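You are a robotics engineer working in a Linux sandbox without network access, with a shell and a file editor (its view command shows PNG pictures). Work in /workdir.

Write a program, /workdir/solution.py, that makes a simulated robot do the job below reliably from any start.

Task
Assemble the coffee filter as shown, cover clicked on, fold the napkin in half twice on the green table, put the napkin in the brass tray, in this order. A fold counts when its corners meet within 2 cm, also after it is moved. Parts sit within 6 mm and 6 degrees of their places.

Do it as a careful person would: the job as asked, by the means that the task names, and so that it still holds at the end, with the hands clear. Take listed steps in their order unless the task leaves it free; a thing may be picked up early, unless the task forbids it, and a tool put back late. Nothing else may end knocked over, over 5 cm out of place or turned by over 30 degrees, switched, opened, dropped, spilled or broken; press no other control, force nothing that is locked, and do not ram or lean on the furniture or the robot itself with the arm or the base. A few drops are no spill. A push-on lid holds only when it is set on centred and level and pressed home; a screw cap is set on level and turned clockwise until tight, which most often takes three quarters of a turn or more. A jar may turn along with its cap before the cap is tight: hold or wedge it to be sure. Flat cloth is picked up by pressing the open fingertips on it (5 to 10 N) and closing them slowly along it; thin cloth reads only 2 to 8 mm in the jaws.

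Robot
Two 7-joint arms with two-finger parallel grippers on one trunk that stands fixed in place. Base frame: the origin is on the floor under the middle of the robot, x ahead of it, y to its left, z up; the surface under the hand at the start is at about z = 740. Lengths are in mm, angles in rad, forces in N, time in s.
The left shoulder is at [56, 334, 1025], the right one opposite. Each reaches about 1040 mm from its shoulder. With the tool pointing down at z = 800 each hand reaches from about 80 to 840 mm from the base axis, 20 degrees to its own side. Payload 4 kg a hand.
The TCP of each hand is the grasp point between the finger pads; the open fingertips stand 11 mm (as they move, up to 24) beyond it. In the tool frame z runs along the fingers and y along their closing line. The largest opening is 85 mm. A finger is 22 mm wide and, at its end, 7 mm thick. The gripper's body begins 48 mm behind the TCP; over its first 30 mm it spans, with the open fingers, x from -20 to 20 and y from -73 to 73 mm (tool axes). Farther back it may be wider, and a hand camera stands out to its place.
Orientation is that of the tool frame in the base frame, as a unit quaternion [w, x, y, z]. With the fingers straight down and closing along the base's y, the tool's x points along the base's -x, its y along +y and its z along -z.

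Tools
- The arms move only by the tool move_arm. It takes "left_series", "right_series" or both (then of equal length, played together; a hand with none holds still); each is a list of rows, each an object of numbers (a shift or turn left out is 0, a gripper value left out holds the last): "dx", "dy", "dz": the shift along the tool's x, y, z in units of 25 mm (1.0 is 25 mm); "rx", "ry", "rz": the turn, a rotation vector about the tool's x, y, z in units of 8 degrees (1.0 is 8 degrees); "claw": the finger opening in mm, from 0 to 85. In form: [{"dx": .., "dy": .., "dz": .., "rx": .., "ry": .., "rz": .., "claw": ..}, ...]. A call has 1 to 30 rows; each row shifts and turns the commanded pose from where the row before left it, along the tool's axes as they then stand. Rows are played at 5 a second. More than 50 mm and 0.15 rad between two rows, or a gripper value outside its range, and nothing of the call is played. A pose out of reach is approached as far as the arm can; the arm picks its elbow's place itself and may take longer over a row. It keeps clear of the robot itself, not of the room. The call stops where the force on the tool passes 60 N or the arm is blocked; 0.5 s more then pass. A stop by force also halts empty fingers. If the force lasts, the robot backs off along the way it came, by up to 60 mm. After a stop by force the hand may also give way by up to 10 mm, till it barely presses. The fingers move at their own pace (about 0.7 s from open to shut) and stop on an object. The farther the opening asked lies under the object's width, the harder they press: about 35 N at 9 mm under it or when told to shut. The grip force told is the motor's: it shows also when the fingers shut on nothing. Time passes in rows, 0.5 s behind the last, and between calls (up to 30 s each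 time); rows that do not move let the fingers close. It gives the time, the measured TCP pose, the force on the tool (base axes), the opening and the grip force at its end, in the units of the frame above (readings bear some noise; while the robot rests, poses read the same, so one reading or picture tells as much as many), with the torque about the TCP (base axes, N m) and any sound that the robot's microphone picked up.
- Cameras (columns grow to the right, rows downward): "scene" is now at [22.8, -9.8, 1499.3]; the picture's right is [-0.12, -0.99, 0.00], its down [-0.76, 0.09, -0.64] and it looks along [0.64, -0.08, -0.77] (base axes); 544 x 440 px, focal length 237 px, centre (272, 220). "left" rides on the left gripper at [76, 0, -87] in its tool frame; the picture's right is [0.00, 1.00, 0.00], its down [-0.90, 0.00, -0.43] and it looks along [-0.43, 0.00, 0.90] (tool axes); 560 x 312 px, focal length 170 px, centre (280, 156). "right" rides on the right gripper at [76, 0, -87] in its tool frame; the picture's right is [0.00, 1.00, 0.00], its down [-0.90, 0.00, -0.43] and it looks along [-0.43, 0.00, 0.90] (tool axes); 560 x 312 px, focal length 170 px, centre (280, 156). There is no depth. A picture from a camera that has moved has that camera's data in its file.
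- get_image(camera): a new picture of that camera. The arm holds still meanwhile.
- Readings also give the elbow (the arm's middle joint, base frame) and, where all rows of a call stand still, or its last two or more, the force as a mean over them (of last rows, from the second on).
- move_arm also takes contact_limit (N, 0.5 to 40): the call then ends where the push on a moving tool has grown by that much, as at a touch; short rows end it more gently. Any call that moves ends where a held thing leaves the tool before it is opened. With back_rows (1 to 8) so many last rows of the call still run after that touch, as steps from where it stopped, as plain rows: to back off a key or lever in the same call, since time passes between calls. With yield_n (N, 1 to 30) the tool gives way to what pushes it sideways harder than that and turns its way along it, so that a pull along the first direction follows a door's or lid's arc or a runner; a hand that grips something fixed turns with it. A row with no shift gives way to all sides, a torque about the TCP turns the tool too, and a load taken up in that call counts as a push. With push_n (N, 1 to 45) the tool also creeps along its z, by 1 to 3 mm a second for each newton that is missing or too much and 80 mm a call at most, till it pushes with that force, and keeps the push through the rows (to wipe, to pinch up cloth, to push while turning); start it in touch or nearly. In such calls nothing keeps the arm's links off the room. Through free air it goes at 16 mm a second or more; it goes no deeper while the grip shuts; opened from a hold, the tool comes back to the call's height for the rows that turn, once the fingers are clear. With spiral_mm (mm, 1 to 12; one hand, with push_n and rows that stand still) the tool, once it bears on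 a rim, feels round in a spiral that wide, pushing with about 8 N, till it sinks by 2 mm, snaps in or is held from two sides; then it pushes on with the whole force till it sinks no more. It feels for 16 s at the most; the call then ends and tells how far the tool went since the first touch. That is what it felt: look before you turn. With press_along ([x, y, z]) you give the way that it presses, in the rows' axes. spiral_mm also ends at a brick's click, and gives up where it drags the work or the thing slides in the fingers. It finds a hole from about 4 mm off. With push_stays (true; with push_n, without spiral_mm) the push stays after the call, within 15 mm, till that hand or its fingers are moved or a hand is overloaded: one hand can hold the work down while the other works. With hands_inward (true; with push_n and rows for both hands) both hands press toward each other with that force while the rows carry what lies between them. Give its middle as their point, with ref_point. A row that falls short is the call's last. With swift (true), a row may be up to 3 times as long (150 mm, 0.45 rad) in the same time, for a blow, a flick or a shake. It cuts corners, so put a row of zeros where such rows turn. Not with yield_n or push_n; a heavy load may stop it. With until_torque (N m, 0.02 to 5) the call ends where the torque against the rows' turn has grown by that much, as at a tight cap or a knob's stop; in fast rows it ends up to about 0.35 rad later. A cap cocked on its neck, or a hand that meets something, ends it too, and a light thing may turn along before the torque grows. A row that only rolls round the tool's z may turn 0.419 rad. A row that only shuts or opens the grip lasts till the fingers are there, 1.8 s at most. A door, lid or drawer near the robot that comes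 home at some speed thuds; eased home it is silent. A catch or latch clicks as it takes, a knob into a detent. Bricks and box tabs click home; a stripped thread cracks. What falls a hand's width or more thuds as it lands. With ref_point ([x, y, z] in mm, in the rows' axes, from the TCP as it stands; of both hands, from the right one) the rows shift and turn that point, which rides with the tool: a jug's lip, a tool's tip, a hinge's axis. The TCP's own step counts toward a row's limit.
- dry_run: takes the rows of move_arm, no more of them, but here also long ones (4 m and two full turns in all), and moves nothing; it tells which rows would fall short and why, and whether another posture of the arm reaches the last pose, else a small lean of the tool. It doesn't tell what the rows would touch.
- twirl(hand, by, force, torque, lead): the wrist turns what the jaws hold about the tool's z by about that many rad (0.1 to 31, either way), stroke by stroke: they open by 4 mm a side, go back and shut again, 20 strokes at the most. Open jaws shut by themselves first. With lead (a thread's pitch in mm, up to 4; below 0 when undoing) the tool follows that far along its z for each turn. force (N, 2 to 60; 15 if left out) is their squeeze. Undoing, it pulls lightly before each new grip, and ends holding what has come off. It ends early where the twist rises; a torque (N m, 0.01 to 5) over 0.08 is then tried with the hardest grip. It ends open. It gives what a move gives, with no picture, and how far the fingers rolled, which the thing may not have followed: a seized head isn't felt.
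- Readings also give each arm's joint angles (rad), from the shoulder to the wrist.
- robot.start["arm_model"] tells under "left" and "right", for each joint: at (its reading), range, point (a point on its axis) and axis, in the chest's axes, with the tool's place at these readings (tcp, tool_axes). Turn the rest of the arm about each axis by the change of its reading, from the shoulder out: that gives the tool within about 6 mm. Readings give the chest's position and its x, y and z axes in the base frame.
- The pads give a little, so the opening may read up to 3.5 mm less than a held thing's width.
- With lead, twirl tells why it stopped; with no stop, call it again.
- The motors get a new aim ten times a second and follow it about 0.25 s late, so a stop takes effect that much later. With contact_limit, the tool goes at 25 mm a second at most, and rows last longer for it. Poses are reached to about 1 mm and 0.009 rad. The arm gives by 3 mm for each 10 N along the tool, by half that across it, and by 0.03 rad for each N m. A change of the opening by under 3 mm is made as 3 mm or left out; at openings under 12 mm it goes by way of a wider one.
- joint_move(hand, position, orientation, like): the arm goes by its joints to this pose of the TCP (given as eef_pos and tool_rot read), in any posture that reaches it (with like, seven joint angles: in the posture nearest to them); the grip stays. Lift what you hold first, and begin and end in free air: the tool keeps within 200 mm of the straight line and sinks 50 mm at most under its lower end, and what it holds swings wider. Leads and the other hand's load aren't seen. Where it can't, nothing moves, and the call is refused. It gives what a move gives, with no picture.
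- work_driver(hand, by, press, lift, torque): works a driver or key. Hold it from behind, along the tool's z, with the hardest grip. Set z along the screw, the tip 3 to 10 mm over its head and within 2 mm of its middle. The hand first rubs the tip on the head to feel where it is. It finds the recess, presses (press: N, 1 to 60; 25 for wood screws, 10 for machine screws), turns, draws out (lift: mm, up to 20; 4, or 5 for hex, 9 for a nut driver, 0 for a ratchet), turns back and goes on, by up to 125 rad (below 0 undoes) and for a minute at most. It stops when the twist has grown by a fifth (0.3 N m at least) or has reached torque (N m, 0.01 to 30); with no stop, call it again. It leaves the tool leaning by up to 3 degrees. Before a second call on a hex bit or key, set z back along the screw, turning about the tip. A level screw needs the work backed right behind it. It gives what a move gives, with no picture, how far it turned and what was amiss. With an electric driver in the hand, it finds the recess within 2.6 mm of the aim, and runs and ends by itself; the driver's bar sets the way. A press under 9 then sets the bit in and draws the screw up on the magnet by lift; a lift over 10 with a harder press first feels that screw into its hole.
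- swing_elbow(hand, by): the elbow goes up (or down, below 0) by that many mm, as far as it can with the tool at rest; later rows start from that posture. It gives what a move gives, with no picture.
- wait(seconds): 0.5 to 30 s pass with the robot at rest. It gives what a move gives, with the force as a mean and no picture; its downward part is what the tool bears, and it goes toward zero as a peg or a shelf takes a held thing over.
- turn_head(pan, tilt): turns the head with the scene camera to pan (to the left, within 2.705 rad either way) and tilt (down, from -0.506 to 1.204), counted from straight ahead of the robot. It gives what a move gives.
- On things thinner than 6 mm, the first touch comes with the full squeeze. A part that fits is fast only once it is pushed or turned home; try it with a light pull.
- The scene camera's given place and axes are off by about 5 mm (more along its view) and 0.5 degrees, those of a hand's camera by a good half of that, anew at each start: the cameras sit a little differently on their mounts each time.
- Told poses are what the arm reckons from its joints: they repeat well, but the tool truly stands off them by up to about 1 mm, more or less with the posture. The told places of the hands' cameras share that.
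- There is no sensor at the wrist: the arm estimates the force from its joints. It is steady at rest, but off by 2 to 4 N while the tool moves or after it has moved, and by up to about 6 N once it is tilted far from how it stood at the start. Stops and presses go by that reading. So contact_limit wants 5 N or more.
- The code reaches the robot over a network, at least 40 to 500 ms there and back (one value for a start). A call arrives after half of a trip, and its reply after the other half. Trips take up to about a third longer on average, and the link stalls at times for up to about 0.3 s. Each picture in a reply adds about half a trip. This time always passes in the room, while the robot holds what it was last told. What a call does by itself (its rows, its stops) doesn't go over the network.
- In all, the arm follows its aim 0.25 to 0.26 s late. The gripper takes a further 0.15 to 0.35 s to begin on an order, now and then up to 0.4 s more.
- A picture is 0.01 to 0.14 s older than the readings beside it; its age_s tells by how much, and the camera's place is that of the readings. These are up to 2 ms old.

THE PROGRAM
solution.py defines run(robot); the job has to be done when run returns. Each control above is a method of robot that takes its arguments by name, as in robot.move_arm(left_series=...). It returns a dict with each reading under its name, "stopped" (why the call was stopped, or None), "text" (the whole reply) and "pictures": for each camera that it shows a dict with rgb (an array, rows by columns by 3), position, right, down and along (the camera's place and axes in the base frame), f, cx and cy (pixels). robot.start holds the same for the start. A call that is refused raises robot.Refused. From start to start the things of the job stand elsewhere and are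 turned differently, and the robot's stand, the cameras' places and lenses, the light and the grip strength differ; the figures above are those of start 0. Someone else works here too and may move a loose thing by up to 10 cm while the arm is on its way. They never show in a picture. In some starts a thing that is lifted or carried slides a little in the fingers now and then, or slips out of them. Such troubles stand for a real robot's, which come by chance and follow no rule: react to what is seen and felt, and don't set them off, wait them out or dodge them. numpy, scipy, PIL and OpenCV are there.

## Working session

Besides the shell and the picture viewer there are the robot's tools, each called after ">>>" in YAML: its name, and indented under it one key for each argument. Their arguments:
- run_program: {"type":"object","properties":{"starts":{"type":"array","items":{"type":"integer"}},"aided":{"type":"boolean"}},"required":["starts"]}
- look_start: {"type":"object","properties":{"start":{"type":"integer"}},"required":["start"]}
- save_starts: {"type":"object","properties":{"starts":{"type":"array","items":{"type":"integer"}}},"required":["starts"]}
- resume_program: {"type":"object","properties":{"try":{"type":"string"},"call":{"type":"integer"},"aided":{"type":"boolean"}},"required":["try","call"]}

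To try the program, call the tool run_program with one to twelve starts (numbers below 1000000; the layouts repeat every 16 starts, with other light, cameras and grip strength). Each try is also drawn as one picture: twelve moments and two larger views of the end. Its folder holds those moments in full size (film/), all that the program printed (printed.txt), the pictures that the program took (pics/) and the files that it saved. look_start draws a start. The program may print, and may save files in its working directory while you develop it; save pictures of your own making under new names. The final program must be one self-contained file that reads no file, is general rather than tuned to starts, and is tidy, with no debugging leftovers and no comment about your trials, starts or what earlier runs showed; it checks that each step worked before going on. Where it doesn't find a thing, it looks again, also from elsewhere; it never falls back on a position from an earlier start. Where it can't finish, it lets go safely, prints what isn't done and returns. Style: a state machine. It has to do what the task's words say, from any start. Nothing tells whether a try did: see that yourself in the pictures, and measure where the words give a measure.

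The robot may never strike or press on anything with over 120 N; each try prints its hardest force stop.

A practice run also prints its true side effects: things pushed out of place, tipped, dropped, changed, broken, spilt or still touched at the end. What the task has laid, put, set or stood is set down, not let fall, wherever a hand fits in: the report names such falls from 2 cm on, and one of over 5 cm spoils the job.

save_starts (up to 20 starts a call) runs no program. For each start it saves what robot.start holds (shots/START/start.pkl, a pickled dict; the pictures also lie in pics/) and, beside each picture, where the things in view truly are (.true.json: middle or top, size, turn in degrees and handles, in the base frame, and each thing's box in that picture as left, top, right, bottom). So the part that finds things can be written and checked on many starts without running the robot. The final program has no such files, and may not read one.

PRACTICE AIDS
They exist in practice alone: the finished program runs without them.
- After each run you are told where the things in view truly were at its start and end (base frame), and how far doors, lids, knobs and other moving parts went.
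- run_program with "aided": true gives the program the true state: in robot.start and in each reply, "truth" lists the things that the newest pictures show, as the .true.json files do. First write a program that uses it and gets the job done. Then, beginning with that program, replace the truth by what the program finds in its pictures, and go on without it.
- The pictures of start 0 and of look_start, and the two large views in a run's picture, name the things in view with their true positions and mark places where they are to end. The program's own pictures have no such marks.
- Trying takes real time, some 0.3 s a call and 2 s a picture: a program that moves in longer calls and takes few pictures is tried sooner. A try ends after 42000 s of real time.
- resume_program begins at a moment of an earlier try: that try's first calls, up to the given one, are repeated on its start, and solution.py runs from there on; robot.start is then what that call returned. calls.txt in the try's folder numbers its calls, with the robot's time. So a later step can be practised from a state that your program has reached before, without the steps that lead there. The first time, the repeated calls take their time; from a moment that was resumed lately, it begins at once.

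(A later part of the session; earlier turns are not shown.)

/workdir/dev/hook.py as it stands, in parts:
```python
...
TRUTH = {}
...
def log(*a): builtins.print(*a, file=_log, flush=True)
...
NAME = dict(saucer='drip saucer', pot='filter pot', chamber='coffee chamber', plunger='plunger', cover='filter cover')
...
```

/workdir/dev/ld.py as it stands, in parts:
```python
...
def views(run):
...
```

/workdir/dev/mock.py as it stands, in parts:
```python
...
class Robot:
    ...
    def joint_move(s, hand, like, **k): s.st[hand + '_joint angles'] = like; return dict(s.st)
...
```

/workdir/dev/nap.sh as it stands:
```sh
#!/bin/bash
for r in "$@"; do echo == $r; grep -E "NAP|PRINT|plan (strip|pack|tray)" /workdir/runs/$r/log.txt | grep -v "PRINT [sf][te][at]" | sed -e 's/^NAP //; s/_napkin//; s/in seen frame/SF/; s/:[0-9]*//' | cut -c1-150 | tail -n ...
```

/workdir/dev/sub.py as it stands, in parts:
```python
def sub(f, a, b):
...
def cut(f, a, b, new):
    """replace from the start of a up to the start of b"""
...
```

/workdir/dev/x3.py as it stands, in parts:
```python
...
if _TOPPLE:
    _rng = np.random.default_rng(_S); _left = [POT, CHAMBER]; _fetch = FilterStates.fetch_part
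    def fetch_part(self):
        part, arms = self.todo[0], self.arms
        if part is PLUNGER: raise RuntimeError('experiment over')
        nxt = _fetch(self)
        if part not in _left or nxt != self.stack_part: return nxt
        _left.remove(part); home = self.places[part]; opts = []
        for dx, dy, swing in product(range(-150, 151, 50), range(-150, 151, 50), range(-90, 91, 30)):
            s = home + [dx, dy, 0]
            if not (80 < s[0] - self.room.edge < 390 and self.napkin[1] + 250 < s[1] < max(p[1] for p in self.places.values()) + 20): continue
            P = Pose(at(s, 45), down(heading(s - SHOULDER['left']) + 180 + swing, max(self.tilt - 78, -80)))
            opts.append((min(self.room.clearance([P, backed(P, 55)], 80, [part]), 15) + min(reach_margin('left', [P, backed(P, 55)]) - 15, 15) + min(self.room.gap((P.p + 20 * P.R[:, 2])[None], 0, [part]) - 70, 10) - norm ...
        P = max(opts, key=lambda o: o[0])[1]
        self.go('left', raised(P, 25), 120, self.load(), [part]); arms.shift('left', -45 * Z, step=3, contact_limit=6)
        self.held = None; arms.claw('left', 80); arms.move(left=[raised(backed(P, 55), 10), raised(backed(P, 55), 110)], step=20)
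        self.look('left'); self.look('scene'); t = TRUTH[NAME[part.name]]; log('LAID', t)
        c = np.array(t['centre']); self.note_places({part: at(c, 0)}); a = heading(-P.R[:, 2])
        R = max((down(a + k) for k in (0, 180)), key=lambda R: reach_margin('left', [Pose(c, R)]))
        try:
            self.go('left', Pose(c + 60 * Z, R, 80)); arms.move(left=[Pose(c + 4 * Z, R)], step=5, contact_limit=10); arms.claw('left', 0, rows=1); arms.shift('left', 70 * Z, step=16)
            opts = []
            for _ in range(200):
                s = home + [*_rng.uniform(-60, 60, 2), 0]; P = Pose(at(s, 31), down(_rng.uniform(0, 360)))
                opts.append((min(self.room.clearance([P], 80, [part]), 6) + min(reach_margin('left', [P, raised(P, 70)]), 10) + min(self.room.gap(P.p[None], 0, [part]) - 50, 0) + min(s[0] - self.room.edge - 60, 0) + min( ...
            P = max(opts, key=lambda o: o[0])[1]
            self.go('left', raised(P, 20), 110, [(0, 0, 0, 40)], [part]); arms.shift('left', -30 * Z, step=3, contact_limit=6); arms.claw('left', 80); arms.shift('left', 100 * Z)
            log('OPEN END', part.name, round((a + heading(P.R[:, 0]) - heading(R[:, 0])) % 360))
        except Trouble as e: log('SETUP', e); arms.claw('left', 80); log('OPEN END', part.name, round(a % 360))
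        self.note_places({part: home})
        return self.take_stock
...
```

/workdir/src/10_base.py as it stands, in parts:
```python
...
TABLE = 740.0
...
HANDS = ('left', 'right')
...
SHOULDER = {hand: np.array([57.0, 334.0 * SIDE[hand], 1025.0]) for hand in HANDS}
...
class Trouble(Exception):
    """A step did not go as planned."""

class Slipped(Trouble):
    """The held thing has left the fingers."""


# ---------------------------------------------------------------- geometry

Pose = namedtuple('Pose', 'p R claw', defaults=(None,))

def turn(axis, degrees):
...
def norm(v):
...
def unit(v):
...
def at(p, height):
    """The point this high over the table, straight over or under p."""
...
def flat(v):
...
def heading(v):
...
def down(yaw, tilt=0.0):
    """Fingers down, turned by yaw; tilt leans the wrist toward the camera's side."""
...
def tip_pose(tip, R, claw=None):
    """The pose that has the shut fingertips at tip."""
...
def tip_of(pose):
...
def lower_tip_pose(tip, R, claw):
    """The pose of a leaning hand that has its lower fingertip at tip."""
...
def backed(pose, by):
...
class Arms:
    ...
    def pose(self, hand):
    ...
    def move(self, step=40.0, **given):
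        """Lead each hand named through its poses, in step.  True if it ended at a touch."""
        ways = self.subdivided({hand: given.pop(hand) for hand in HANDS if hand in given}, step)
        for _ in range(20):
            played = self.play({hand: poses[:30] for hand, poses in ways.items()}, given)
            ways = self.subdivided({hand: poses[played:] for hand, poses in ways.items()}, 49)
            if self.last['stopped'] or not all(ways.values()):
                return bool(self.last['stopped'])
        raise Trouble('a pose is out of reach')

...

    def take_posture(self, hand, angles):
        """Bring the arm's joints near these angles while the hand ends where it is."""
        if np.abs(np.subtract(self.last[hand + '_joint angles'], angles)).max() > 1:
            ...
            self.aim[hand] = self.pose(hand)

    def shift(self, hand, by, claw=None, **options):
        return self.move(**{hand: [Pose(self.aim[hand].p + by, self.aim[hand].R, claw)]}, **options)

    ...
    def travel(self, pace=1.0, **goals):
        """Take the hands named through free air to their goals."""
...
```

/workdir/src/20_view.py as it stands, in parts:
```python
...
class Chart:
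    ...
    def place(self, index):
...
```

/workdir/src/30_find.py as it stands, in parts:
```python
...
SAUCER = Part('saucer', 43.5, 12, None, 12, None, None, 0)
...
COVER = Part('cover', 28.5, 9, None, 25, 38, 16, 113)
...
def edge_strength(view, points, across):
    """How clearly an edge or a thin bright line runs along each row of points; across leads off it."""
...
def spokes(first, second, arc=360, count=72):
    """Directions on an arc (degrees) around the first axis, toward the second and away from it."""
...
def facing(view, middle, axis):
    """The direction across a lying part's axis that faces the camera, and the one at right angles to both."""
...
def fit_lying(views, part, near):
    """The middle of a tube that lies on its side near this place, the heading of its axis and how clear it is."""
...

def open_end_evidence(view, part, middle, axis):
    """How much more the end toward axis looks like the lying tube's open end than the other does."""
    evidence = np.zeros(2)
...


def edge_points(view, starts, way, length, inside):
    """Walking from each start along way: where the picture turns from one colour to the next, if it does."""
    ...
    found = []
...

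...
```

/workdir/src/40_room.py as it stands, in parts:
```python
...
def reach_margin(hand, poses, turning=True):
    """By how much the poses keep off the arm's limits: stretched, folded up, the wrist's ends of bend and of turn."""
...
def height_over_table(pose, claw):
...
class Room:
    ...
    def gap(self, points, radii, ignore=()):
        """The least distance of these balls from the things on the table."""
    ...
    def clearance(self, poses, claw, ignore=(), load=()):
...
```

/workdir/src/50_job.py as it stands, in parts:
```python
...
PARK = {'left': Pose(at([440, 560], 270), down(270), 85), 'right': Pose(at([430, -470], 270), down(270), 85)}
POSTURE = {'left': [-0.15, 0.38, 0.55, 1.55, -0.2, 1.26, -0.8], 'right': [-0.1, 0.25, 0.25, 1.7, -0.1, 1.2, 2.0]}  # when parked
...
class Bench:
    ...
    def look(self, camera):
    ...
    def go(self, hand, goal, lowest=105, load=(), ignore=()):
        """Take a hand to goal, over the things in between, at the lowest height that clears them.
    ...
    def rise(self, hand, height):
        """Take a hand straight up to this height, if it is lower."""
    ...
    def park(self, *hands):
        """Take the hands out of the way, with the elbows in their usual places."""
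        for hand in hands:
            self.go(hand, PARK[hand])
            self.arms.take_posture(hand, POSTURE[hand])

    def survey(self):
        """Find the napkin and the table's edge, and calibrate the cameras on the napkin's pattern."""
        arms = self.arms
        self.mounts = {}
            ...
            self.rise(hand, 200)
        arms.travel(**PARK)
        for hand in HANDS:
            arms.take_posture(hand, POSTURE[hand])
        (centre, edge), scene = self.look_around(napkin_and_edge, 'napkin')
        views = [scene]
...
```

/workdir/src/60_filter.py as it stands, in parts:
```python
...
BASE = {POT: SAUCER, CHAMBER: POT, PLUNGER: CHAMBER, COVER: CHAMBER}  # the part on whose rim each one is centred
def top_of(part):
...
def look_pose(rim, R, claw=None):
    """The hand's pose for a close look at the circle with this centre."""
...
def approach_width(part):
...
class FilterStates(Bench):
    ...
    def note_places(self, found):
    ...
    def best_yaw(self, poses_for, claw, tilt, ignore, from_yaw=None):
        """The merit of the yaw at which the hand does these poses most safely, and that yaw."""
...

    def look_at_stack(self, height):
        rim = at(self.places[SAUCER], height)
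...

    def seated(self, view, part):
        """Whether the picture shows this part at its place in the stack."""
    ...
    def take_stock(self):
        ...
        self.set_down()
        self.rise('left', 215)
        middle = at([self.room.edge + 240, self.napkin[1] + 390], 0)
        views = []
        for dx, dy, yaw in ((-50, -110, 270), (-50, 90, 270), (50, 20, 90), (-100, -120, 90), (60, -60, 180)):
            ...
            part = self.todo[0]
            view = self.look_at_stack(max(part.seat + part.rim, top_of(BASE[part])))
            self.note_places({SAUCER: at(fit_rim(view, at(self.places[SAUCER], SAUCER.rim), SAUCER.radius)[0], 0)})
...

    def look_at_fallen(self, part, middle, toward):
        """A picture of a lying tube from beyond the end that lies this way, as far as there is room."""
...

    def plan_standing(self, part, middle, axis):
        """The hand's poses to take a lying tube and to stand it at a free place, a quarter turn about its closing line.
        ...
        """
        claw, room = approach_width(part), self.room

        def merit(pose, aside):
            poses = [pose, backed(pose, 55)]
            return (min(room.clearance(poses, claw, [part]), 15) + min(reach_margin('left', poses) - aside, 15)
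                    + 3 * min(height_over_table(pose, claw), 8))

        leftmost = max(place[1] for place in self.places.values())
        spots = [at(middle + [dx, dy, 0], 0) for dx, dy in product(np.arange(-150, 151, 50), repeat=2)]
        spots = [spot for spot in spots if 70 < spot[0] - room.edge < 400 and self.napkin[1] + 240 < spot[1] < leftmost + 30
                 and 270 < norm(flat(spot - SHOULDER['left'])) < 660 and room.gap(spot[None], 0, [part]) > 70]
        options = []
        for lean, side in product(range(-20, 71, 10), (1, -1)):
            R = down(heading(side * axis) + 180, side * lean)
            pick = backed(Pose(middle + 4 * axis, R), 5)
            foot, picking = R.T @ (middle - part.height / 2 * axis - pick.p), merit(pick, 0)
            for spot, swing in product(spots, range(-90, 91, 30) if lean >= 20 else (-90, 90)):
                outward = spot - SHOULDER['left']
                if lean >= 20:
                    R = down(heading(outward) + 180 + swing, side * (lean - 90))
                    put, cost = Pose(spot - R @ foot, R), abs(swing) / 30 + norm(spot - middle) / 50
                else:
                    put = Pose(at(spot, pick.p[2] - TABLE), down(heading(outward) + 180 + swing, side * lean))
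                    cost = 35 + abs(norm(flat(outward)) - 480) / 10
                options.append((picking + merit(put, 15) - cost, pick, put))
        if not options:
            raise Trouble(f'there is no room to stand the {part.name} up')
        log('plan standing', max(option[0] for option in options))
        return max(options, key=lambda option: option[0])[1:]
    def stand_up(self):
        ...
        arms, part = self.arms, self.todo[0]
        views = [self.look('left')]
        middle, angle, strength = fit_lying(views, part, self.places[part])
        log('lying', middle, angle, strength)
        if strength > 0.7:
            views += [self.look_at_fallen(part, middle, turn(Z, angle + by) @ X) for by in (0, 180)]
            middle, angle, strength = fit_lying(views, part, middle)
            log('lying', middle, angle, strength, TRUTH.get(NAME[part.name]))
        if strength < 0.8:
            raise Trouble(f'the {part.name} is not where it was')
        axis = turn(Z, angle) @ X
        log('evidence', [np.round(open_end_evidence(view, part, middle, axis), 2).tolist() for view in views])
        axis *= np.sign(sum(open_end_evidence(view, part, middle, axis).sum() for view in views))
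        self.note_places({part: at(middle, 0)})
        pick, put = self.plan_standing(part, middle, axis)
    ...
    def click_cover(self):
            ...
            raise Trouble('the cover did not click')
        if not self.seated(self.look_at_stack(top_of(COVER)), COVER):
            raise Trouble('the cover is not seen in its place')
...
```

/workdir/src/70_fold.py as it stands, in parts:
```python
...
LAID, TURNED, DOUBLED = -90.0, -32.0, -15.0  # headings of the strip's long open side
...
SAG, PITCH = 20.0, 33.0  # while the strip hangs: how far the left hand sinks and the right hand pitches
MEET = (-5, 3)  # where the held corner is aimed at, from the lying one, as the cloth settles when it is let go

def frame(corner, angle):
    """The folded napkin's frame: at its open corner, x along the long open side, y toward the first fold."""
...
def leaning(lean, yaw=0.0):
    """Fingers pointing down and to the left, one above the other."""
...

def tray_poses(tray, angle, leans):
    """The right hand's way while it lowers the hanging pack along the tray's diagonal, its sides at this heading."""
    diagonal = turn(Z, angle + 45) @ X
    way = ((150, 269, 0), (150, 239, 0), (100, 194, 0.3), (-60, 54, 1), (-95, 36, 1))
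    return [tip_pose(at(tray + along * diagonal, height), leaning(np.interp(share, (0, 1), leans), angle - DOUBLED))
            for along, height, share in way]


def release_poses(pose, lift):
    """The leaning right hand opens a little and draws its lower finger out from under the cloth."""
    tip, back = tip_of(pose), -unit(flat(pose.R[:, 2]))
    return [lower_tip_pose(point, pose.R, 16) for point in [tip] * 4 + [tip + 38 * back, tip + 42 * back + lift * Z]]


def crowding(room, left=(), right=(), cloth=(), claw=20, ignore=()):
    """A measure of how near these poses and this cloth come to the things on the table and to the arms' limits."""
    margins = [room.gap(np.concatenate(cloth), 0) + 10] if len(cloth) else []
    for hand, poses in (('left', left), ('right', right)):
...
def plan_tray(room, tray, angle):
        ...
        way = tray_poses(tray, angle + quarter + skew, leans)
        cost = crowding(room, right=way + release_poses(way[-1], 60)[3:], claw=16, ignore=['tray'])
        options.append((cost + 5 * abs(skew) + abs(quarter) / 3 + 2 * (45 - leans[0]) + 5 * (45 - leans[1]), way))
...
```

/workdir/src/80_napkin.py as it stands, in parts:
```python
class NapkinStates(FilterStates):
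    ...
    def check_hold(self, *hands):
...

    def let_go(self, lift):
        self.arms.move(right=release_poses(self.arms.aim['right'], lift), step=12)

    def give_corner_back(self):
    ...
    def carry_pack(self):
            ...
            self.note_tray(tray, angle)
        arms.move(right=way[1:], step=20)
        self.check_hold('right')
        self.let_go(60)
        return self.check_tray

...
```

```bash
cd /workdir
python - <<'E'
exec(open('dev/sub.py').read())
sub('10_base.py', '''class Slipped(Trouble):
    """The held thing has left the fingers."""
''', '''class Slipped(Trouble):
    """The held thing has left the fingers."""


class OutOfReach(Trouble):
    """An arm cannot get to a pose."""
''')
s = open('src/10_base.py').read().replace("raise Trouble('a pose is out of reach')", "raise OutOfReach('a pose is out of reach')"); open('src/10_base.py', 'w').write(s)
cut('10_base.py', '    def take_posture(', '    def shift(', '''    def take_posture(self, hand, pose, angles):
        """See to it that the hand is at pose, with the arm's joints near these angles."""
        if np.abs(np.subtract(self.last[hand + '_joint angles'], angles)).max() > 1 or norm(self.pose(hand).p - pose.p) > 10:
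            orientation = np.roll(Rotation.from_matrix(pose.R).as_quat(), 1)
            self.last = self.robot.joint_move(hand=hand, position=pose.p.tolist(), orientation=orientation.tolist(), like=angles)
            self.aim[hand] = self.pose(hand)

''')
sub('50_job.py', '''            self.go(hand, PARK[hand])
            self.arms.take_posture(hand, POSTURE[hand])
''', '''            try:
                self.go(hand, PARK[hand])
            except OutOfReach:
                self.rise(hand, 250)
            self.arms.take_posture(hand, PARK[hand], POSTURE[hand])
''')
sub('50_job.py', '''        arms.travel(**PARK)
        for hand in HANDS:
            arms.take_posture(hand, POSTURE[hand])
''', '''        with suppress(OutOfReach):
            arms.travel(**PARK)
        for hand in HANDS:
            arms.take_posture(hand, PARK[hand], POSTURE[hand])
''')
sub('60_filter.py', '''        self.rise('left', 215)
        middle = at(''', '''        self.rise('left', 215)
        self.park('left')
        middle = at(''')
cut('60_filter.py', '    def look_at_fallen(', '    def plan_standing(', '')
cut('60_filter.py', '        claw, room = approach_width(part), self.room\n', '        log(\'plan standing\'', '''        claw, room = approach_width(part), self.room

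        def merit(pose, aside):
            poses = [pose, backed(pose, 55)]
            return (3 * min(room.clearance(poses, claw, [part]), 12) + min(reach_margin('left', poses) - aside, 15)
                    + 3 * min(height_over_table(pose, claw), 8))

        def freedom(spot):
            stretch = norm(flat(spot - SHOULDER['left']))
            return min(room.gap(spot[None], 0, [part]), 90) - max(abs(stretch - 480) - 150, 0) - norm(spot - middle) / 15

        leftmost = max(place[1] for place in self.places.values())
        grid = product(room.edge + np.arange(70, 400, 40), np.arange(self.napkin[1] + 240, leftmost + 40, 40))
        spots = sorted((at(spot, 0) for spot in grid), key=freedom)[-12:]
        options = []
        for lean, side in product(range(-20, 71, 10), (1, -1)):
            R = down(heading(side * axis) + 180, side * lean)
            pick = backed(Pose(middle + 4 * axis, R), 5)
            foot, picking = R.T @ (middle - part.height / 2 * axis - pick.p), merit(pick, 0)
            for spot, swing in product(spots, range(-90, 91, 30) if lean >= 30 else (-90, 90)):
                yaw = heading(spot - SHOULDER['left']) + 180 + swing
                if lean >= 30:
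                    R = down(yaw, side * (lean - 90))
                    put, cost = Pose(spot - R @ foot, R), abs(swing) / 30
                else:
                    put, cost = Pose(at(spot, pick.p[2] - TABLE), down(yaw, side * lean)), 25
                options.append((picking + merit(put, 15) + freedom(spot) / 2 - cost, pick, put))
''')
cut('60_filter.py', "        views = [self.look('left')]\n        middle, angle", "        self.note_places({part: at(middle, 0)})", '''        views = [self.look('left')]
        middle, angle, strength = fit_lying(views, part, self.places[part])
        log('lying', middle, angle, strength)
        if strength > 0.7:
            views.append(self.look_at(at(middle, 54)))
            middle, angle, strength = fit_lying(views, part, middle)
            log('lying', middle, angle, strength, TRUTH.get(NAME[part.name]))
        if strength < 0.8:
            raise Trouble(f'the {part.name} is not where it was')
        axis = turn(Z, angle) @ X
        log('evidence', [round(step_strength(view, part, middle, axis) - step_strength(view, part, middle, -axis), 2) for view in views])
        axis = max(axis, -axis, key=lambda up: sum(step_strength(view, part, middle, up) for view in views))
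''')
cut('60_filter.py', "    def look_at_stack(", "    def seated(", '''    def look_at(self, rim):
        """A close picture of the circle with this centre."""
        _, yaw = self.best_yaw(lambda R: [look_pose(rim, R)], 85, 0, [])
        self.go('left', look_pose(rim, down(yaw)))
        return self.look('left')

''')
sub('60_filter.py', "self.look_at_stack(max(part.seat + part.rim, top_of(BASE[part])))", "self.look_at(at(self.places[SAUCER], max(part.seat + part.rim, top_of(BASE[part]))))")
sub('60_filter.py', "self.look_at_stack(top_of(COVER))", "self.look_at(knob)")
cut('30_find.py', 'def open_end_evidence(', 'def edge_points(', '''def step_strength(view, part, middle, up):
    """How clearly the lying tube shows its step where that would be if up led from its foot to its rim."""
    steps = middle + np.outer(part.step - part.height / 2 + np.linspace(-1.5, 1.5, 5), up)
    arc = part.radius * spokes(*facing(view, middle, up), 110, 24)
    return edge_strength(view, steps[:, None] + arc, np.tile(up, (len(arc), 1))).max()


''')
sub('70_fold.py', 'MEET = (-5, 3)', 'MEET = (-5, 5)')
cut('70_fold.py', 'def tray_poses(', 'def crowding(', '''def tray_poses(tray, angle, leans):
    """The right hand's way while it lowers the hanging pack along the tray's diagonal, its sides at this heading.

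    It ends a little off the diagonal, where the hand can come down to the tray's floor inside the rim.
    """
    way = ((106, 106, 269, 0), (106, 106, 239, 0), (70, 72, 194, 0.3), (-42, -28, 54, 1), (-70, -53, 26, 1), (-76, -56, 14, 1))
    return [tip_pose(spot(frame(tray, angle), x, y, height), leaning(np.interp(share, (0, 1), leans), angle - DOUBLED))
            for x, y, height, share in way]


def release_poses(pose, lift, slope=0.0):
    """The leaning right hand opens a little and draws its lower finger out from under the cloth."""
    tip, back = tip_of(pose), slope * Z - unit(flat(pose.R[:, 2]))
    return [lower_tip_pose(point, pose.R, 16) for point in [tip] * 4 + [tip + 38 * back, tip + 42 * back + lift * Z]]


''')
sub('80_napkin.py', '''    def let_go(self, lift):
        self.arms.move(right=release_poses(self.arms.aim['right'], lift), step=12)
''', '''    def let_go(self, lift, slope=0.0):
        self.arms.move(right=release_poses(self.arms.aim['right'], lift, slope), step=12)
''')
sub('80_napkin.py', '''        arms.move(right=way[1:], step=20)
        self.check_hold('right')
        self.let_go(60)
''', '''        arms.move(right=way[1:-1], step=20)
        arms.move(right=way[-1:], step=4, contact_limit=6)
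        self.check_hold('right')
        self.let_go(60, 0.3)
''')
sub('70_fold.py', "release_poses(way[-1], 60)[3:]", "release_poses(way[-1], 60, 0.3)[3:]")
E
sed -i 's/_left = \[POT, CHAMBER\]/_left = [[POT, CHAMBER][_S % 2]]/; /experiment over/d; s/max(self.tilt - 78, -80)/max(self.tilt - 70, -72)/' dev/x3.py
dev/dev.sh x3; python dev/mock.py 063_start1 | tail -3
```

```text
check_tray: the napkin does not lie folded
check_tray: the napkin does not lie folded
Not done: the napkin is not seen lying folded in the tray
```

>>> run_program:
  starts: [32,34,35,36,37,38,39,43,100,101,104,109]
  aided: true

```text
start 32: the program ran to its end; ended at 343 s after 166 calls; force stops 0; side effects: none; picture: runs/069_start32/film.png
truly, at the start (base frame, mm): drip saucer middle [560.0, 142.0, 746.0], turned -93.0 degrees; filter pot middle [783.0, 162.0, 770.0], turned 178.0 degrees; coffee chamber middle [506.0, 315.0, 773.0], turned 84.0 degrees; plunger middle [662.0, 160.0, 756.0], turned -167.0 degrees; filter cover middle [599.0, 378.0, 752.0], turned -34.0 degrees; napkin middle [642.0, -95.0, 740.0], its own corners [[468.0, 85.0, 741.0], [465.0, -259.0, 741.0], [807.0, -268.0, 741.0], [810.0, 75.0, 741.0]], 100% lying open; green table top [713.0, -100.0, 740.0], turned -90.0 degrees; tray top [635.0, -484.0, 744.0], turned -67.0 degrees; brass tray middle [635.0, -484.0, 751.0], turned -67.0 degrees
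truly, at the end (base frame, mm): drip saucer middle [560.0, 142.0, 746.0], turned -93.0 degrees; filter pot middle [562.0, 143.0, 773.0], turned 179.0 degrees; coffee chamber middle [562.0, 143.0, 828.0], turned 85.0 degrees; filter cover middle [562.0, 143.0, 865.0], turned -34.0 degrees; napkin middle [639.0, -487.0, 747.0], its own corners [[528.0, -443.0, 746.0], [535.0, -451.0, 745.0], [536.0, -445.0, 745.0], [534.0, -440.0, 746.0]], 27% lying open; green table top [713.0, -100.0, 740.0], turned -90.0 degrees; tray top [635.0, -484.0, 744.0], turned -67.0 degrees; brass tray middle [635.0, -484.0, 751.0], turned -67.0 degrees
The filter is assembled, and the napkin lies folded in the tray.

start 34: the program ran to its end; ended at 305 s after 167 calls; force stops 0; side effects: none; picture: runs/069_start34/film.png
truly, at the start (base frame, mm): drip saucer middle [511.0, 274.0, 746.0], turned -9.0 degrees; filter pot middle [613.0, 517.0, 770.0], turned 45.0 degrees; coffee chamber middle [336.0, 542.0, 773.0], turned -177.0 degrees; plunger middle [393.0, 302.0, 756.0], turned -38.0 degrees; filter cover middle [289.0, 309.0, 752.0], turned 14.0 degrees; napkin middle [460.0, 22.0, 740.0], its own corners [[281.0, 197.0, 741.0], [289.0, -147.0, 741.0], [631.0, -145.0, 741.0], [622.0, 198.0, 741.0]], 100% lying open; green table top [562.0, 50.0, 740.0], turned -90.0 degrees; tray top [393.0, -333.0, 744.0], turned -97.0 degrees; brass tray middle [393.0, -333.0, 751.0], turned -97.0 degrees
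truly, at the end (base frame, mm): drip saucer middle [511.0, 274.0, 746.0], turned -9.0 degrees; filter pot middle [513.0, 275.0, 773.0], turned 15.0 degrees; coffee chamber middle [513.0, 275.0, 828.0], turned 174.0 degrees; filter cover middle [513.0, 275.0, 865.0], turned 14.0 degrees; napkin middle [397.0, -329.0, 753.0], its own corners [[303.0, -399.0, 746.0], [312.0, -393.0, 745.0], [306.0, -391.0, 745.0], [305.0, -389.0, 745.0]], 25% lying open; green table top [562.0, 50.0, 740.0], turned -90.0 degrees; tray top [393.0, -333.0, 744.0], turned -97.0 degrees; brass tray middle [393.0, -333.0, 751.0], turned -97.0 degrees; cooling bowl middle [720.0, -320.0, 759.0], turned 90.0 degrees
The filter is assembled, and the napkin lies folded in the tray.

start 35: the program ran to its end; ended at 302 s after 165 calls; force stops 0; side effects: none; picture: runs/069_start35/film.png
truly, at the start (base frame, mm): drip saucer middle [575.0, 332.0, 746.0], turned 73.0 degrees; filter pot middle [495.0, 528.0, 770.0], turned -80.0 degrees; coffee chamber middle [699.0, 471.0, 773.0], turned -148.0 degrees; plunger middle [458.0, 310.0, 756.0], turned 103.0 degrees; filter cover middle [742.0, 297.0, 752.0], turned -177.0 degrees; napkin middle [619.0, 37.0, 740.0], its own corners [[452.0, 223.0, 741.0], [437.0, -120.0, 741.0], [778.0, -141.0, 741.0], [793.0, 202.0, 741.0]], 100% lying open; green table top [762.0, 50.0, 740.0], turned -90.0 degrees; tray top [597.0, -323.0, 744.0], turned -61.0 degrees
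truly, at the end (base frame, mm): drip saucer middle [576.0, 332.0, 746.0], turned 73.0 degrees; filter pot middle [579.0, 333.0, 773.0], turned -80.0 degrees; coffee chamber middle [579.0, 332.0, 828.0], turned -147.0 degrees; filter cover middle [579.0, 332.0, 865.0], turned -177.0 degrees; napkin middle [606.0, -327.0, 748.0], its own corners [[497.0, -286.0, 747.0], [501.0, -289.0, 745.0], [501.0, -285.0, 745.0], [504.0, -284.0, 746.0]], 27% lying open; green table top [762.0, 50.0, 740.0], turned -90.0 degrees; tray top [597.0, -323.0, 744.0], turned -61.0 degrees; brass tray middle [597.0, -323.0, 751.0], turned -61.0 degrees
The filter is assembled, and the napkin lies folded in the tray.

start 36: the program ran to its end; ended at 326 s after 165 calls; force stops 0; side effects: none; picture: runs/069_start36/film.png
truly, at the start (base frame, mm): drip saucer middle [728.0, 240.0, 746.0], turned 15.0 degrees; filter pot middle [697.0, 349.0, 770.0], turned 158.0 degrees; coffee chamber middle [605.0, 407.0, 773.0], turned -55.0 degrees; plunger middle [426.0, 239.0, 756.0], turned 177.0 degrees; filter cover middle [528.0, 292.0, 752.0], turned -119.0 degrees; napkin middle [609.0, -10.0, 740.0], its own corners [[456.0, 188.0, 741.0], [415.0, -153.0, 741.0], [754.0, -200.0, 741.0], [794.0, 141.0, 741.0]], 100% lying open; green table top [712.0, 0.0, 740.0], turned -90.0 degrees; tray top [607.0, -335.0, 744.0], turned -88.0 degrees; brass tray middle [607.0, -335.0, 751.0], turned -88.0 degrees
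truly, at the end (base frame, mm): drip saucer middle [728.0, 240.0, 746.0], turned 15.0 degrees; filter pot middle [731.0, 239.0, 773.0], turned 129.0 degrees; coffee chamber middle [731.0, 238.0, 828.0], turned -55.0 degrees; filter cover middle [731.0, 238.0, 865.0], turned -119.0 degrees; napkin middle [607.0, -340.0, 748.0], its own corners [[526.0, -255.0, 748.0], [531.0, -260.0, 745.0], [531.0, -258.0, 747.0], [535.0, -256.0, 747.0]], 26% lying open; green table top [712.0, 0.0, 740.0], turned -90.0 degrees; tray top [607.0, -335.0, 744.0], turned -88.0 degrees; brass tray middle [607.0, -335.0, 751.0], turned -88.0 degrees
The filter is assembled, and the napkin lies folded in the tray.

start 37: the program ran to its end; ended at 295 s after 166 calls; force stops 0; side effects: none; picture: runs/069_start37/film.png
truly, at the start (base frame, mm): drip saucer middle [714.0, 286.0, 746.0], turned -125.0 degrees; filter pot middle [552.0, 267.0, 770.0], turned -129.0 degrees; coffee chamber middle [763.0, 390.0, 773.0], turned 90.0 degrees; plunger middle [546.0, 520.0, 756.0], turned 163.0 degrees; filter cover middle [564.0, 377.0, 752.0], turned -5.0 degrees; napkin middle [679.0, -11.0, 740.0], its own corners [[493.0, 156.0, 741.0], [515.0, -187.0, 741.0], [856.0, -172.0, 741.0], [834.0, 171.0, 744.0]], 100% lying open; green table top [762.0, 0.0, 740.0], turned -90.0 degrees; tray top [686.0, -400.0, 744.0], turned -76.0 degrees
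truly, at the end (base frame, mm): drip saucer middle [714.0, 286.0, 746.0], turned -125.0 degrees; filter pot middle [717.0, 288.0, 773.0], turned -129.0 degrees; coffee chamber middle [717.0, 288.0, 828.0], turned 90.0 degrees; filter cover middle [717.0, 288.0, 865.0], turned -5.0 degrees; napkin middle [691.0, -401.0, 749.0], its own corners [[594.0, -335.0, 747.0], [597.0, -341.0, 745.0], [599.0, -338.0, 746.0], [602.0, -336.0, 746.0]], 26% lying open; green table top [762.0, 0.0, 740.0], turned -90.0 degrees; tray top [686.0, -400.0, 744.0], turned -76.0 degrees; brass tray middle [686.0, -400.0, 751.0], turned -76.0 degrees
The filter is assembled, and the napkin lies folded in the tray.

start 38: the program ran to its end; ended at 318 s after 226 calls; force stops 0; side effects: none; picture: runs/069_start38/film.png
truly, at the start (base frame, mm): drip saucer middle [481.0, 364.0, 746.0], turned -122.0 degrees; filter pot middle [501.0, 481.0, 770.0], turned -120.0 degrees; coffee chamber middle [355.0, 574.0, 773.0], turned -152.0 degrees; plunger middle [338.0, 322.0, 756.0], turned 61.0 degrees; filter cover middle [356.0, 462.0, 752.0], turned 78.0 degrees; napkin middle [458.0, 66.0, 740.0], its own corners [[314.0, 271.0, 741.0], [258.0, -68.0, 741.0], [594.0, -130.0, 741.0], [650.0, 209.0, 741.0]], 100% lying open; green table top [562.0, 50.0, 740.0], turned -90.0 degrees; tray top [428.0, -334.0, 744.0], turned -98.0 degrees
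truly, at the end (base frame, mm): drip saucer middle [481.0, 364.0, 746.0], turned -122.0 degrees; filter pot middle [483.0, 365.0, 773.0], turned -120.0 degrees; coffee chamber middle [483.0, 365.0, 828.0], turned -149.0 degrees; filter cover middle [483.0, 365.0, 865.0], turned 78.0 degrees; napkin middle [287.0, 154.0, 744.0], its own corners [[187.0, 91.0, 745.0], [197.0, 89.0, 740.0], [195.0, 96.0, 740.0], [189.0, 98.0, 742.0]], 27% lying open; green table top [562.0, 50.0, 740.0], turned -90.0 degrees; tray top [428.0, -334.0, 744.0], turned -98.0 degrees; brass tray middle [428.0, -334.0, 751.0], turned -98.0 degrees; cooling bowl middle [720.0, -320.0, 759.0], turned 90.0 degrees; leaflet middle [756.0, 290.0, 873.0], turned -93.0 degrees
grip_pack: a layer of the napkin was left behind
give_corner_back: a pose is out of reach
find_corner: the napkin's corner was not found
find_corner: the napkin's corner was not found
find_corner: the napkin's corner was not found
find_corner: the napkin's corner was not found
find_corner: the napkin's corner was not found
find_corner: the napkin's corner was not found
find_corner: the napkin's corner was not found
Not done: the napkin is not seen lying folded in the tray

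start 39: the program ran to its end; ended at 280 s after 163 calls; force stops 0; side effects: none; picture: runs/069_start39/film.png
truly, at the start (base frame, mm): drip saucer middle [467.0, 343.0, 746.0], turned -108.0 degrees; filter pot middle [319.0, 387.0, 770.0], turned 122.0 degrees; coffee chamber middle [621.0, 333.0, 773.0], turned -146.0 degrees; plunger middle [429.0, 522.0, 756.0], turned 36.0 degrees; filter cover middle [625.0, 448.0, 752.0], turned 146.0 degrees; napkin middle [457.0, 79.0, 740.0], its own corners [[304.0, 277.0, 741.0], [264.0, -64.0, 741.0], [602.0, -110.0, 741.0], [642.0, 230.0, 741.0]], 100% lying open; green table top [612.0, 100.0, 740.0], turned -90.0 degrees; tray top [561.0, -250.0, 744.0], turned -92.0 degrees
truly, at the end (base frame, mm): drip saucer middle [467.0, 343.0, 746.0], turned -108.0 degrees; filter pot middle [470.0, 344.0, 773.0], turned 122.0 degrees; coffee chamber middle [471.0, 344.0, 828.0], turned -146.0 degrees; filter cover middle [471.0, 344.0, 865.0], turned 146.0 degrees; napkin middle [560.0, -250.0, 748.0], its own corners [[475.0, -331.0, 746.0], [475.0, -323.0, 745.0], [474.0, -323.0, 745.0], [474.0, -320.0, 746.0]], 27% lying open; green table top [612.0, 100.0, 740.0], turned -90.0 degrees; tray top [561.0, -250.0, 744.0], turned -92.0 degrees; brass tray middle [561.0, -250.0, 751.0], turned -92.0 degrees
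The filter is assembled, and the napkin lies folded in the tray.

start 43: the program ran to its end; ended at 306 s after 169 calls; force stops 0; side effects: none; picture: runs/069_start43/film.png
truly, at the start (base frame, mm): drip saucer middle [534.0, 221.0, 746.0], turned -116.0 degrees; filter pot middle [665.0, 299.0, 770.0], turned 152.0 degrees; coffee chamber middle [536.0, 413.0, 773.0], turned -111.0 degrees; plunger middle [376.0, 403.0, 756.0], turned 156.0 degrees; filter cover middle [481.0, 330.0, 752.0], turned 94.0 degrees; napkin middle [532.0, -62.0, 740.0], its own corners [[359.0, 118.0, 741.0], [355.0, -225.0, 741.0], [696.0, -236.0, 741.0], [701.0, 107.0, 741.0]], 100% lying open; green table top [663.0, -50.0, 740.0], turned -90.0 degrees; tray top [555.0, -386.0, 744.0], turned -105.0 degrees; brass tray middle [555.0, -386.0, 751.0], turned -105.0 degrees; leaflet middle [835.0, 66.0, 873.0], turned -86.0 degrees; coffee beaker middle [830.0, -300.0, 775.0], turned 90.0 degrees
truly, at the end (base frame, mm): drip saucer middle [534.0, 221.0, 746.0], turned -116.0 degrees; filter pot middle [536.0, 222.0, 773.0], turned 142.0 degrees; coffee chamber middle [537.0, 222.0, 828.0], turned -111.0 degrees; filter cover middle [537.0, 222.0, 865.0], turned 94.0 degrees; napkin middle [563.0, -385.0, 749.0], its own corners [[455.0, -435.0, 747.0], [466.0, -439.0, 746.0], [463.0, -436.0, 747.0], [461.0, -431.0, 746.0]], 27% lying open; green table top [663.0, -50.0, 740.0], turned -90.0 degrees; tray top [555.0, -386.0, 744.0], turned -105.0 degrees; brass tray middle [555.0, -386.0, 751.0], turned -105.0 degrees
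The filter is assembled, and the napkin lies folded in the tray.

start 100: the program ran to its end; ended at 440 s after 232 calls; force stops 0; side effects: none; picture: runs/069_start100/film.png
truly, at the start (base frame, mm): drip saucer middle [728.0, 240.0, 746.0], turned 15.0 degrees; filter pot middle [697.0, 350.0, 770.0], turned 158.0 degrees; coffee chamber middle [605.0, 407.0, 773.0], turned -55.0 degrees; plunger middle [426.0, 239.0, 756.0], turned 177.0 degrees; filter cover middle [528.0, 292.0, 752.0], turned -119.0 degrees; napkin middle [609.0, -9.0, 740.0], its own corners [[456.0, 189.0, 741.0], [415.0, -152.0, 741.0], [754.0, -199.0, 741.0], [794.0, 141.0, 741.0]], 100% lying open; green table top [712.0, 0.0, 740.0], turned -90.0 degrees; tray top [607.0, -335.0, 744.0], turned -88.0 degrees; brass tray middle [607.0, -335.0, 751.0], turned -88.0 degrees; leaflet middle [914.0, 213.0, 873.0], turned -94.0 degrees; coffee beaker middle [880.0, -250.0, 775.0], turned 90.0 degrees
truly, at the end (base frame, mm): drip saucer middle [728.0, 240.0, 746.0], turned 15.0 degrees; filter pot middle [731.0, 239.0, 773.0], turned 124.0 degrees; coffee chamber middle [731.0, 239.0, 828.0], turned -55.0 degrees; filter cover middle [731.0, 239.0, 865.0], turned -119.0 degrees; napkin middle [612.0, -336.0, 753.0], its own corners [[531.0, -258.0, 747.0], [536.0, -263.0, 745.0], [536.0, -261.0, 745.0], [540.0, -259.0, 746.0]], 24% lying open; green table top [712.0, 0.0, 740.0], turned -90.0 degrees; tray top [607.0, -335.0, 744.0], turned -88.0 degrees; brass tray middle [607.0, -335.0, 751.0], turned -88.0 degrees
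The filter is assembled, and the napkin lies folded in the tray.

start 101: the program ran to its end; ended at 424 s after 227 calls; force stops 0; side effects: none; picture: runs/069_start101/film.png
truly, at the start (base frame, mm): drip saucer middle [714.0, 286.0, 746.0], turned -125.0 degrees; filter pot middle [552.0, 267.0, 770.0], turned -129.0 degrees; coffee chamber middle [763.0, 390.0, 773.0], turned 90.0 degrees; plunger middle [546.0, 520.0, 756.0], turned 163.0 degrees; filter cover middle [564.0, 377.0, 752.0], turned -5.0 degrees; napkin middle [679.0, -11.0, 740.0], its own corners [[493.0, 156.0, 741.0], [515.0, -187.0, 741.0], [856.0, -172.0, 741.0], [834.0, 171.0, 744.0]], 100% lying open; green table top [762.0, 0.0, 740.0], turned -90.0 degrees; tray top [686.0, -400.0, 744.0], turned -76.0 degrees
truly, at the end (base frame, mm): drip saucer middle [715.0, 286.0, 746.0], turned -125.0 degrees; filter pot middle [718.0, 286.0, 773.0], turned -129.0 degrees; coffee chamber middle [718.0, 286.0, 828.0], turned 104.0 degrees; filter cover middle [718.0, 286.0, 865.0], turned -5.0 degrees; napkin middle [691.0, -397.0, 752.0], its own corners [[592.0, -334.0, 745.0], [596.0, -344.0, 745.0], [597.0, -339.0, 745.0], [600.0, -335.0, 745.0]], 25% lying open; green table top [762.0, 0.0, 740.0], turned -90.0 degrees; tray top [686.0, -400.0, 744.0], turned -76.0 degrees; brass tray middle [686.0, -400.0, 751.0], turned -76.0 degrees
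The filter is assembled, and the napkin lies folded in the tray.

start 104: the program ran to its end; ended at 432 s after 233 calls; force stops 0; side effects: none; picture: runs/069_start104/film.png
truly, at the start (base frame, mm): drip saucer middle [408.0, 537.0, 746.0], turned 16.0 degrees; filter pot middle [551.0, 475.0, 770.0], turned -14.0 degrees; coffee chamber middle [522.0, 564.0, 773.0], turned -9.0 degrees; plunger middle [649.0, 348.0, 756.0], turned 141.0 degrees; filter cover middle [500.0, 387.0, 752.0], turned -179.0 degrees; napkin middle [522.0, 89.0, 740.0], its own corners [[325.0, 243.0, 741.0], [370.0, -97.0, 741.0], [710.0, -59.0, 741.0], [664.0, 282.0, 741.0]], 100% lying open; green table top [662.0, 100.0, 740.0], turned -90.0 degrees; tray top [510.0, -294.0, 744.0], turned -114.0 degrees; leaflet middle [847.0, 448.0, 873.0], turned -94.0 degrees
truly, at the end (base frame, mm): drip saucer middle [408.0, 537.0, 746.0], turned 16.0 degrees; filter pot middle [408.0, 540.0, 773.0], turned 94.0 degrees; coffee chamber middle [408.0, 540.0, 828.0], turned -9.0 degrees; filter cover middle [408.0, 540.0, 865.0], turned -179.0 degrees; napkin middle [518.0, -295.0, 748.0], its own corners [[406.0, -333.0, 746.0], [415.0, -334.0, 745.0], [411.0, -330.0, 745.0], [411.0, -327.0, 745.0]], 27% lying open; green table top [662.0, 100.0, 740.0], turned -90.0 degrees; tray top [510.0, -294.0, 744.0], turned -114.0 degrees; brass tray middle [510.0, -294.0, 751.0], turned -114.0 degrees
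The filter is assembled, and the napkin lies folded in the tray.

start 109: the program ran to its end; ended at 303 s after 135 calls; force stops 0; side effects: none; picture: runs/069_start109/film.png
truly, at the start (base frame, mm): drip saucer middle [486.0, 215.0, 746.0], turned 154.0 degrees; filter pot middle [757.0, 227.0, 770.0], turned -60.0 degrees; coffee chamber middle [591.0, 443.0, 773.0], turned 85.0 degrees; plunger middle [632.0, 279.0, 756.0], turned -2.0 degrees; filter cover middle [461.0, 332.0, 752.0], turned 127.0 degrees; napkin middle [643.0, -52.0, 740.0], its own corners [[472.0, 131.0, 741.0], [464.0, -212.0, 741.0], [805.0, -227.0, 741.0], [814.0, 116.0, 741.0]], 100% lying open; green table top [712.0, -50.0, 740.0], turned -90.0 degrees; tray top [605.0, -447.0, 744.0], turned -120.0 degrees
truly, at the end (base frame, mm): drip saucer middle [486.0, 215.0, 746.0], turned 154.0 degrees; filter pot middle [485.0, 216.0, 773.0], turned -60.0 degrees; coffee chamber middle [592.0, 443.0, 767.0], turned -170.0 degrees; plunger middle [632.0, 279.0, 756.0], turned -2.0 degrees; filter cover middle [461.0, 332.0, 752.0], turned 127.0 degrees; napkin middle [643.0, -52.0, 740.0], its own corners [[472.0, 131.0, 741.0], [464.0, -212.0, 741.0], [805.0, -227.0, 741.0], [814.0, 116.0, 741.0]], 100% lying open; green table top [712.0, -50.0, 740.0], turned -90.0 degrees; tray top [605.0, -447.0, 744.0], turned -120.0 degrees; brass tray middle [605.0, -447.0, 751.0], turned -120.0 degrees
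fetch_part: the arm was stopped
take_stock: the arm was stopped
take_stock: the arm was stopped
stand_up: the arm was stopped
take_stock: the arm was stopped
take_stock: the arm was stopped
stand_up: the arm was stopped
take_stock: the arm was stopped
take_stock: the arm was stopped
stand_up: the arm was stopped
take_stock: the arm was stopped
Not done: the chamber is not in its place; the plunger is not in its place; the cover is not in its place; the cover is not clicked on; the napkin has 0 of its 2 folds; the napkin is not seen lying folded in the tray
```

```bash
cd /workdir; cat > dev/ends.sh <<'E'
#!/bin/bash
cd /workdir; for r in runs/$1_*; do if grep -q "NAP END" $r/log.txt; then echo "$(basename $r) $(grep 'plan tray' $r/log.txt | tail -1 | cut -c10-) $(grep -E "NAP draw_pack" $r/log.txt | tail -1| sed 's/.*frame/ fold/; s/seen.*spread/sp/') $(grep -E "NAP carry_pack" $r/log.txt | tail -1 | sed 's/.*spread/held/') $(grep "NAP END" $r/log.txt | tail -1| sed 's/NAP//')"; fi; done
E
chmod +x dev/ends.sh; dev/ends.sh 069; grep -h -A1 "contact_limit': 6} r" runs/069_*/log.txt | grep -A1 carry_pack | grep -c stopped; grep -h "at edge" runs/069_*/log.txt | sort | uniq -c; FROM=16 dev/nap.sh 069_start38 | head -14
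```

```text
069_start100  (65, -90, 0, (45, 38))  fold 3 0 2 | 14 2 1 | 8 3 1 | 6 6 2 sp 11 held 9  END -73 80 7 | -68 74 5 | -68 76 5 | -64 78 6 spread 9 top 31.0
069_start101  (30, -90, 0, (45, 45))  fold 1 1 4 | 12 1 1 | 7 2 1 | 4 5 3 sp 11 held 12  END -75 87 5 | -74 76 5 | -72 81 5 | -68 84 5 spread 10 top 31.0
069_start104  (0, 0, 0, (45, 45))  fold 2 -1 6 | 12 1 1 | 5 1 1 | 6 5 2 sp 11 held 13  END -79 -78 6 | -71 -75 5 | -76 -73 5 | -77 -70 5 spread 9 top 30.0
069_start32  (30, -90, 0, (45, 45))  fold 1 0 2 | 15 3 1 | 8 4 1 | 4 7 1 sp 14 held 13  END -82 80 6 | -79 69 5 | -76 75 5 | -76 80 6 spread 11 top 28.0
069_start34  (0, 0, 0, (45, 45))  fold 3 -1 2 | 15 4 1 | 8 6 1 | 7 7 1 sp 12 held 13  END -81 -76 6 | -73 -69 5 | -79 -68 5 | -81 -66 5 spread 10 top 28.0
069_start35  (30, -90, 0, (45, 45))  fold 3 2 3 | 9 2 1 | 3 3 1 | 5 7 2 sp 6 held 8  END -70 81 7 | -67 76 5 | -66 80 5 | -62 79 6 spread 7 top 27.0
069_start36  (65, -90, 0, (45, 38))  fold 5 -2 2 | 9 2 1 | 6 1 2 | 5 5 2 sp 7 held 10  END -78 83 8 | -73 78 5 | -73 80 7 | -69 81 7 spread 9 top 28.0
069_start37  (30, -90, 0, (45, 45))  fold 1 -2 4 | 8 1 1 | 3 3 1 | 1 6 3 sp 8 held 10  END -74 85 7 | -72 79 5 | -69 81 6 | -66 82 6 spread 8 top 29.0
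069_start39  (20, 0, 0, (35, 45))  fold 3 -3 7 | 1 4 1 | 0 2 2 | 0 7 3 sp 11 held 12  END -83 -84 6 | -83 -76 5 | -84 -76 5 | -85 -73 6 spread 11 top 28.0
069_start43  (0, 0, 0, (45, 45))  fold 2 4 3 | 13 3 1 | 8 4 1 | 5 10 2 sp 12 held 12  END -84 -73 7 | -72 -74 6 | -76 -72 7 | -79 -68 6 spread 11 top 30.0
0
     21 at edge 0.0
      1 at edge 0.8055555555555556
== 069_start38
double_strip SF 91 10 131 | 10 2 1 | 4 3 1 | 89 16 125 seen 10 140 ang -15 vs guess 5 -2 spread 156
double_strip w [2.0, 2.0] 45 137 68 | 20 139 1 | 15 142 1 | 46 142 63 spread 73
double_strip SF 35 7 68 | 10 3 1 | 4 5 1 | 35 12 63 seen 10 138 ang -13 vs guess -5 -2 spread 73
double_strip w [2.0, 2.0] 12 143 27 | 19 139 1 | 14 142 1 | 14 149 21 spread 27
draw_pack SF 3 -3 2 | 17 1 1 | 11 3 1 | 5 4 1 seen 2 142 ang -16 vs guess -9 2 spread 14
grip_faces w [85.3, 2.4] -17 96 28 | -9 91 0 | -10 101 21 | -16 102 21 spread 29
PRINT grip_pack a layer of the napkin was left behind
PRINT give_corner_back a pose is out of reach
find_corner w [85.3, 85.3] -23 91 5 | -13 89 0 | -15 96 0 | -21 98 2 spread 12
find_corner w [85.3, 85.3] -23 91 5 | -13 89 0 | -15 96 0 | -21 98 2 spread 12
find_corner w [85.3, 85.3] -23 91 5 | -13 89 0 | -15 96 0 | -21 98 2 spread 12
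find_corner w [85.3, 85.3] -23 91 5 | -13 89 0 | -15 96 0 | -21 98 2 spread 12
PRINT find_corner the napkin's corner was not found
```

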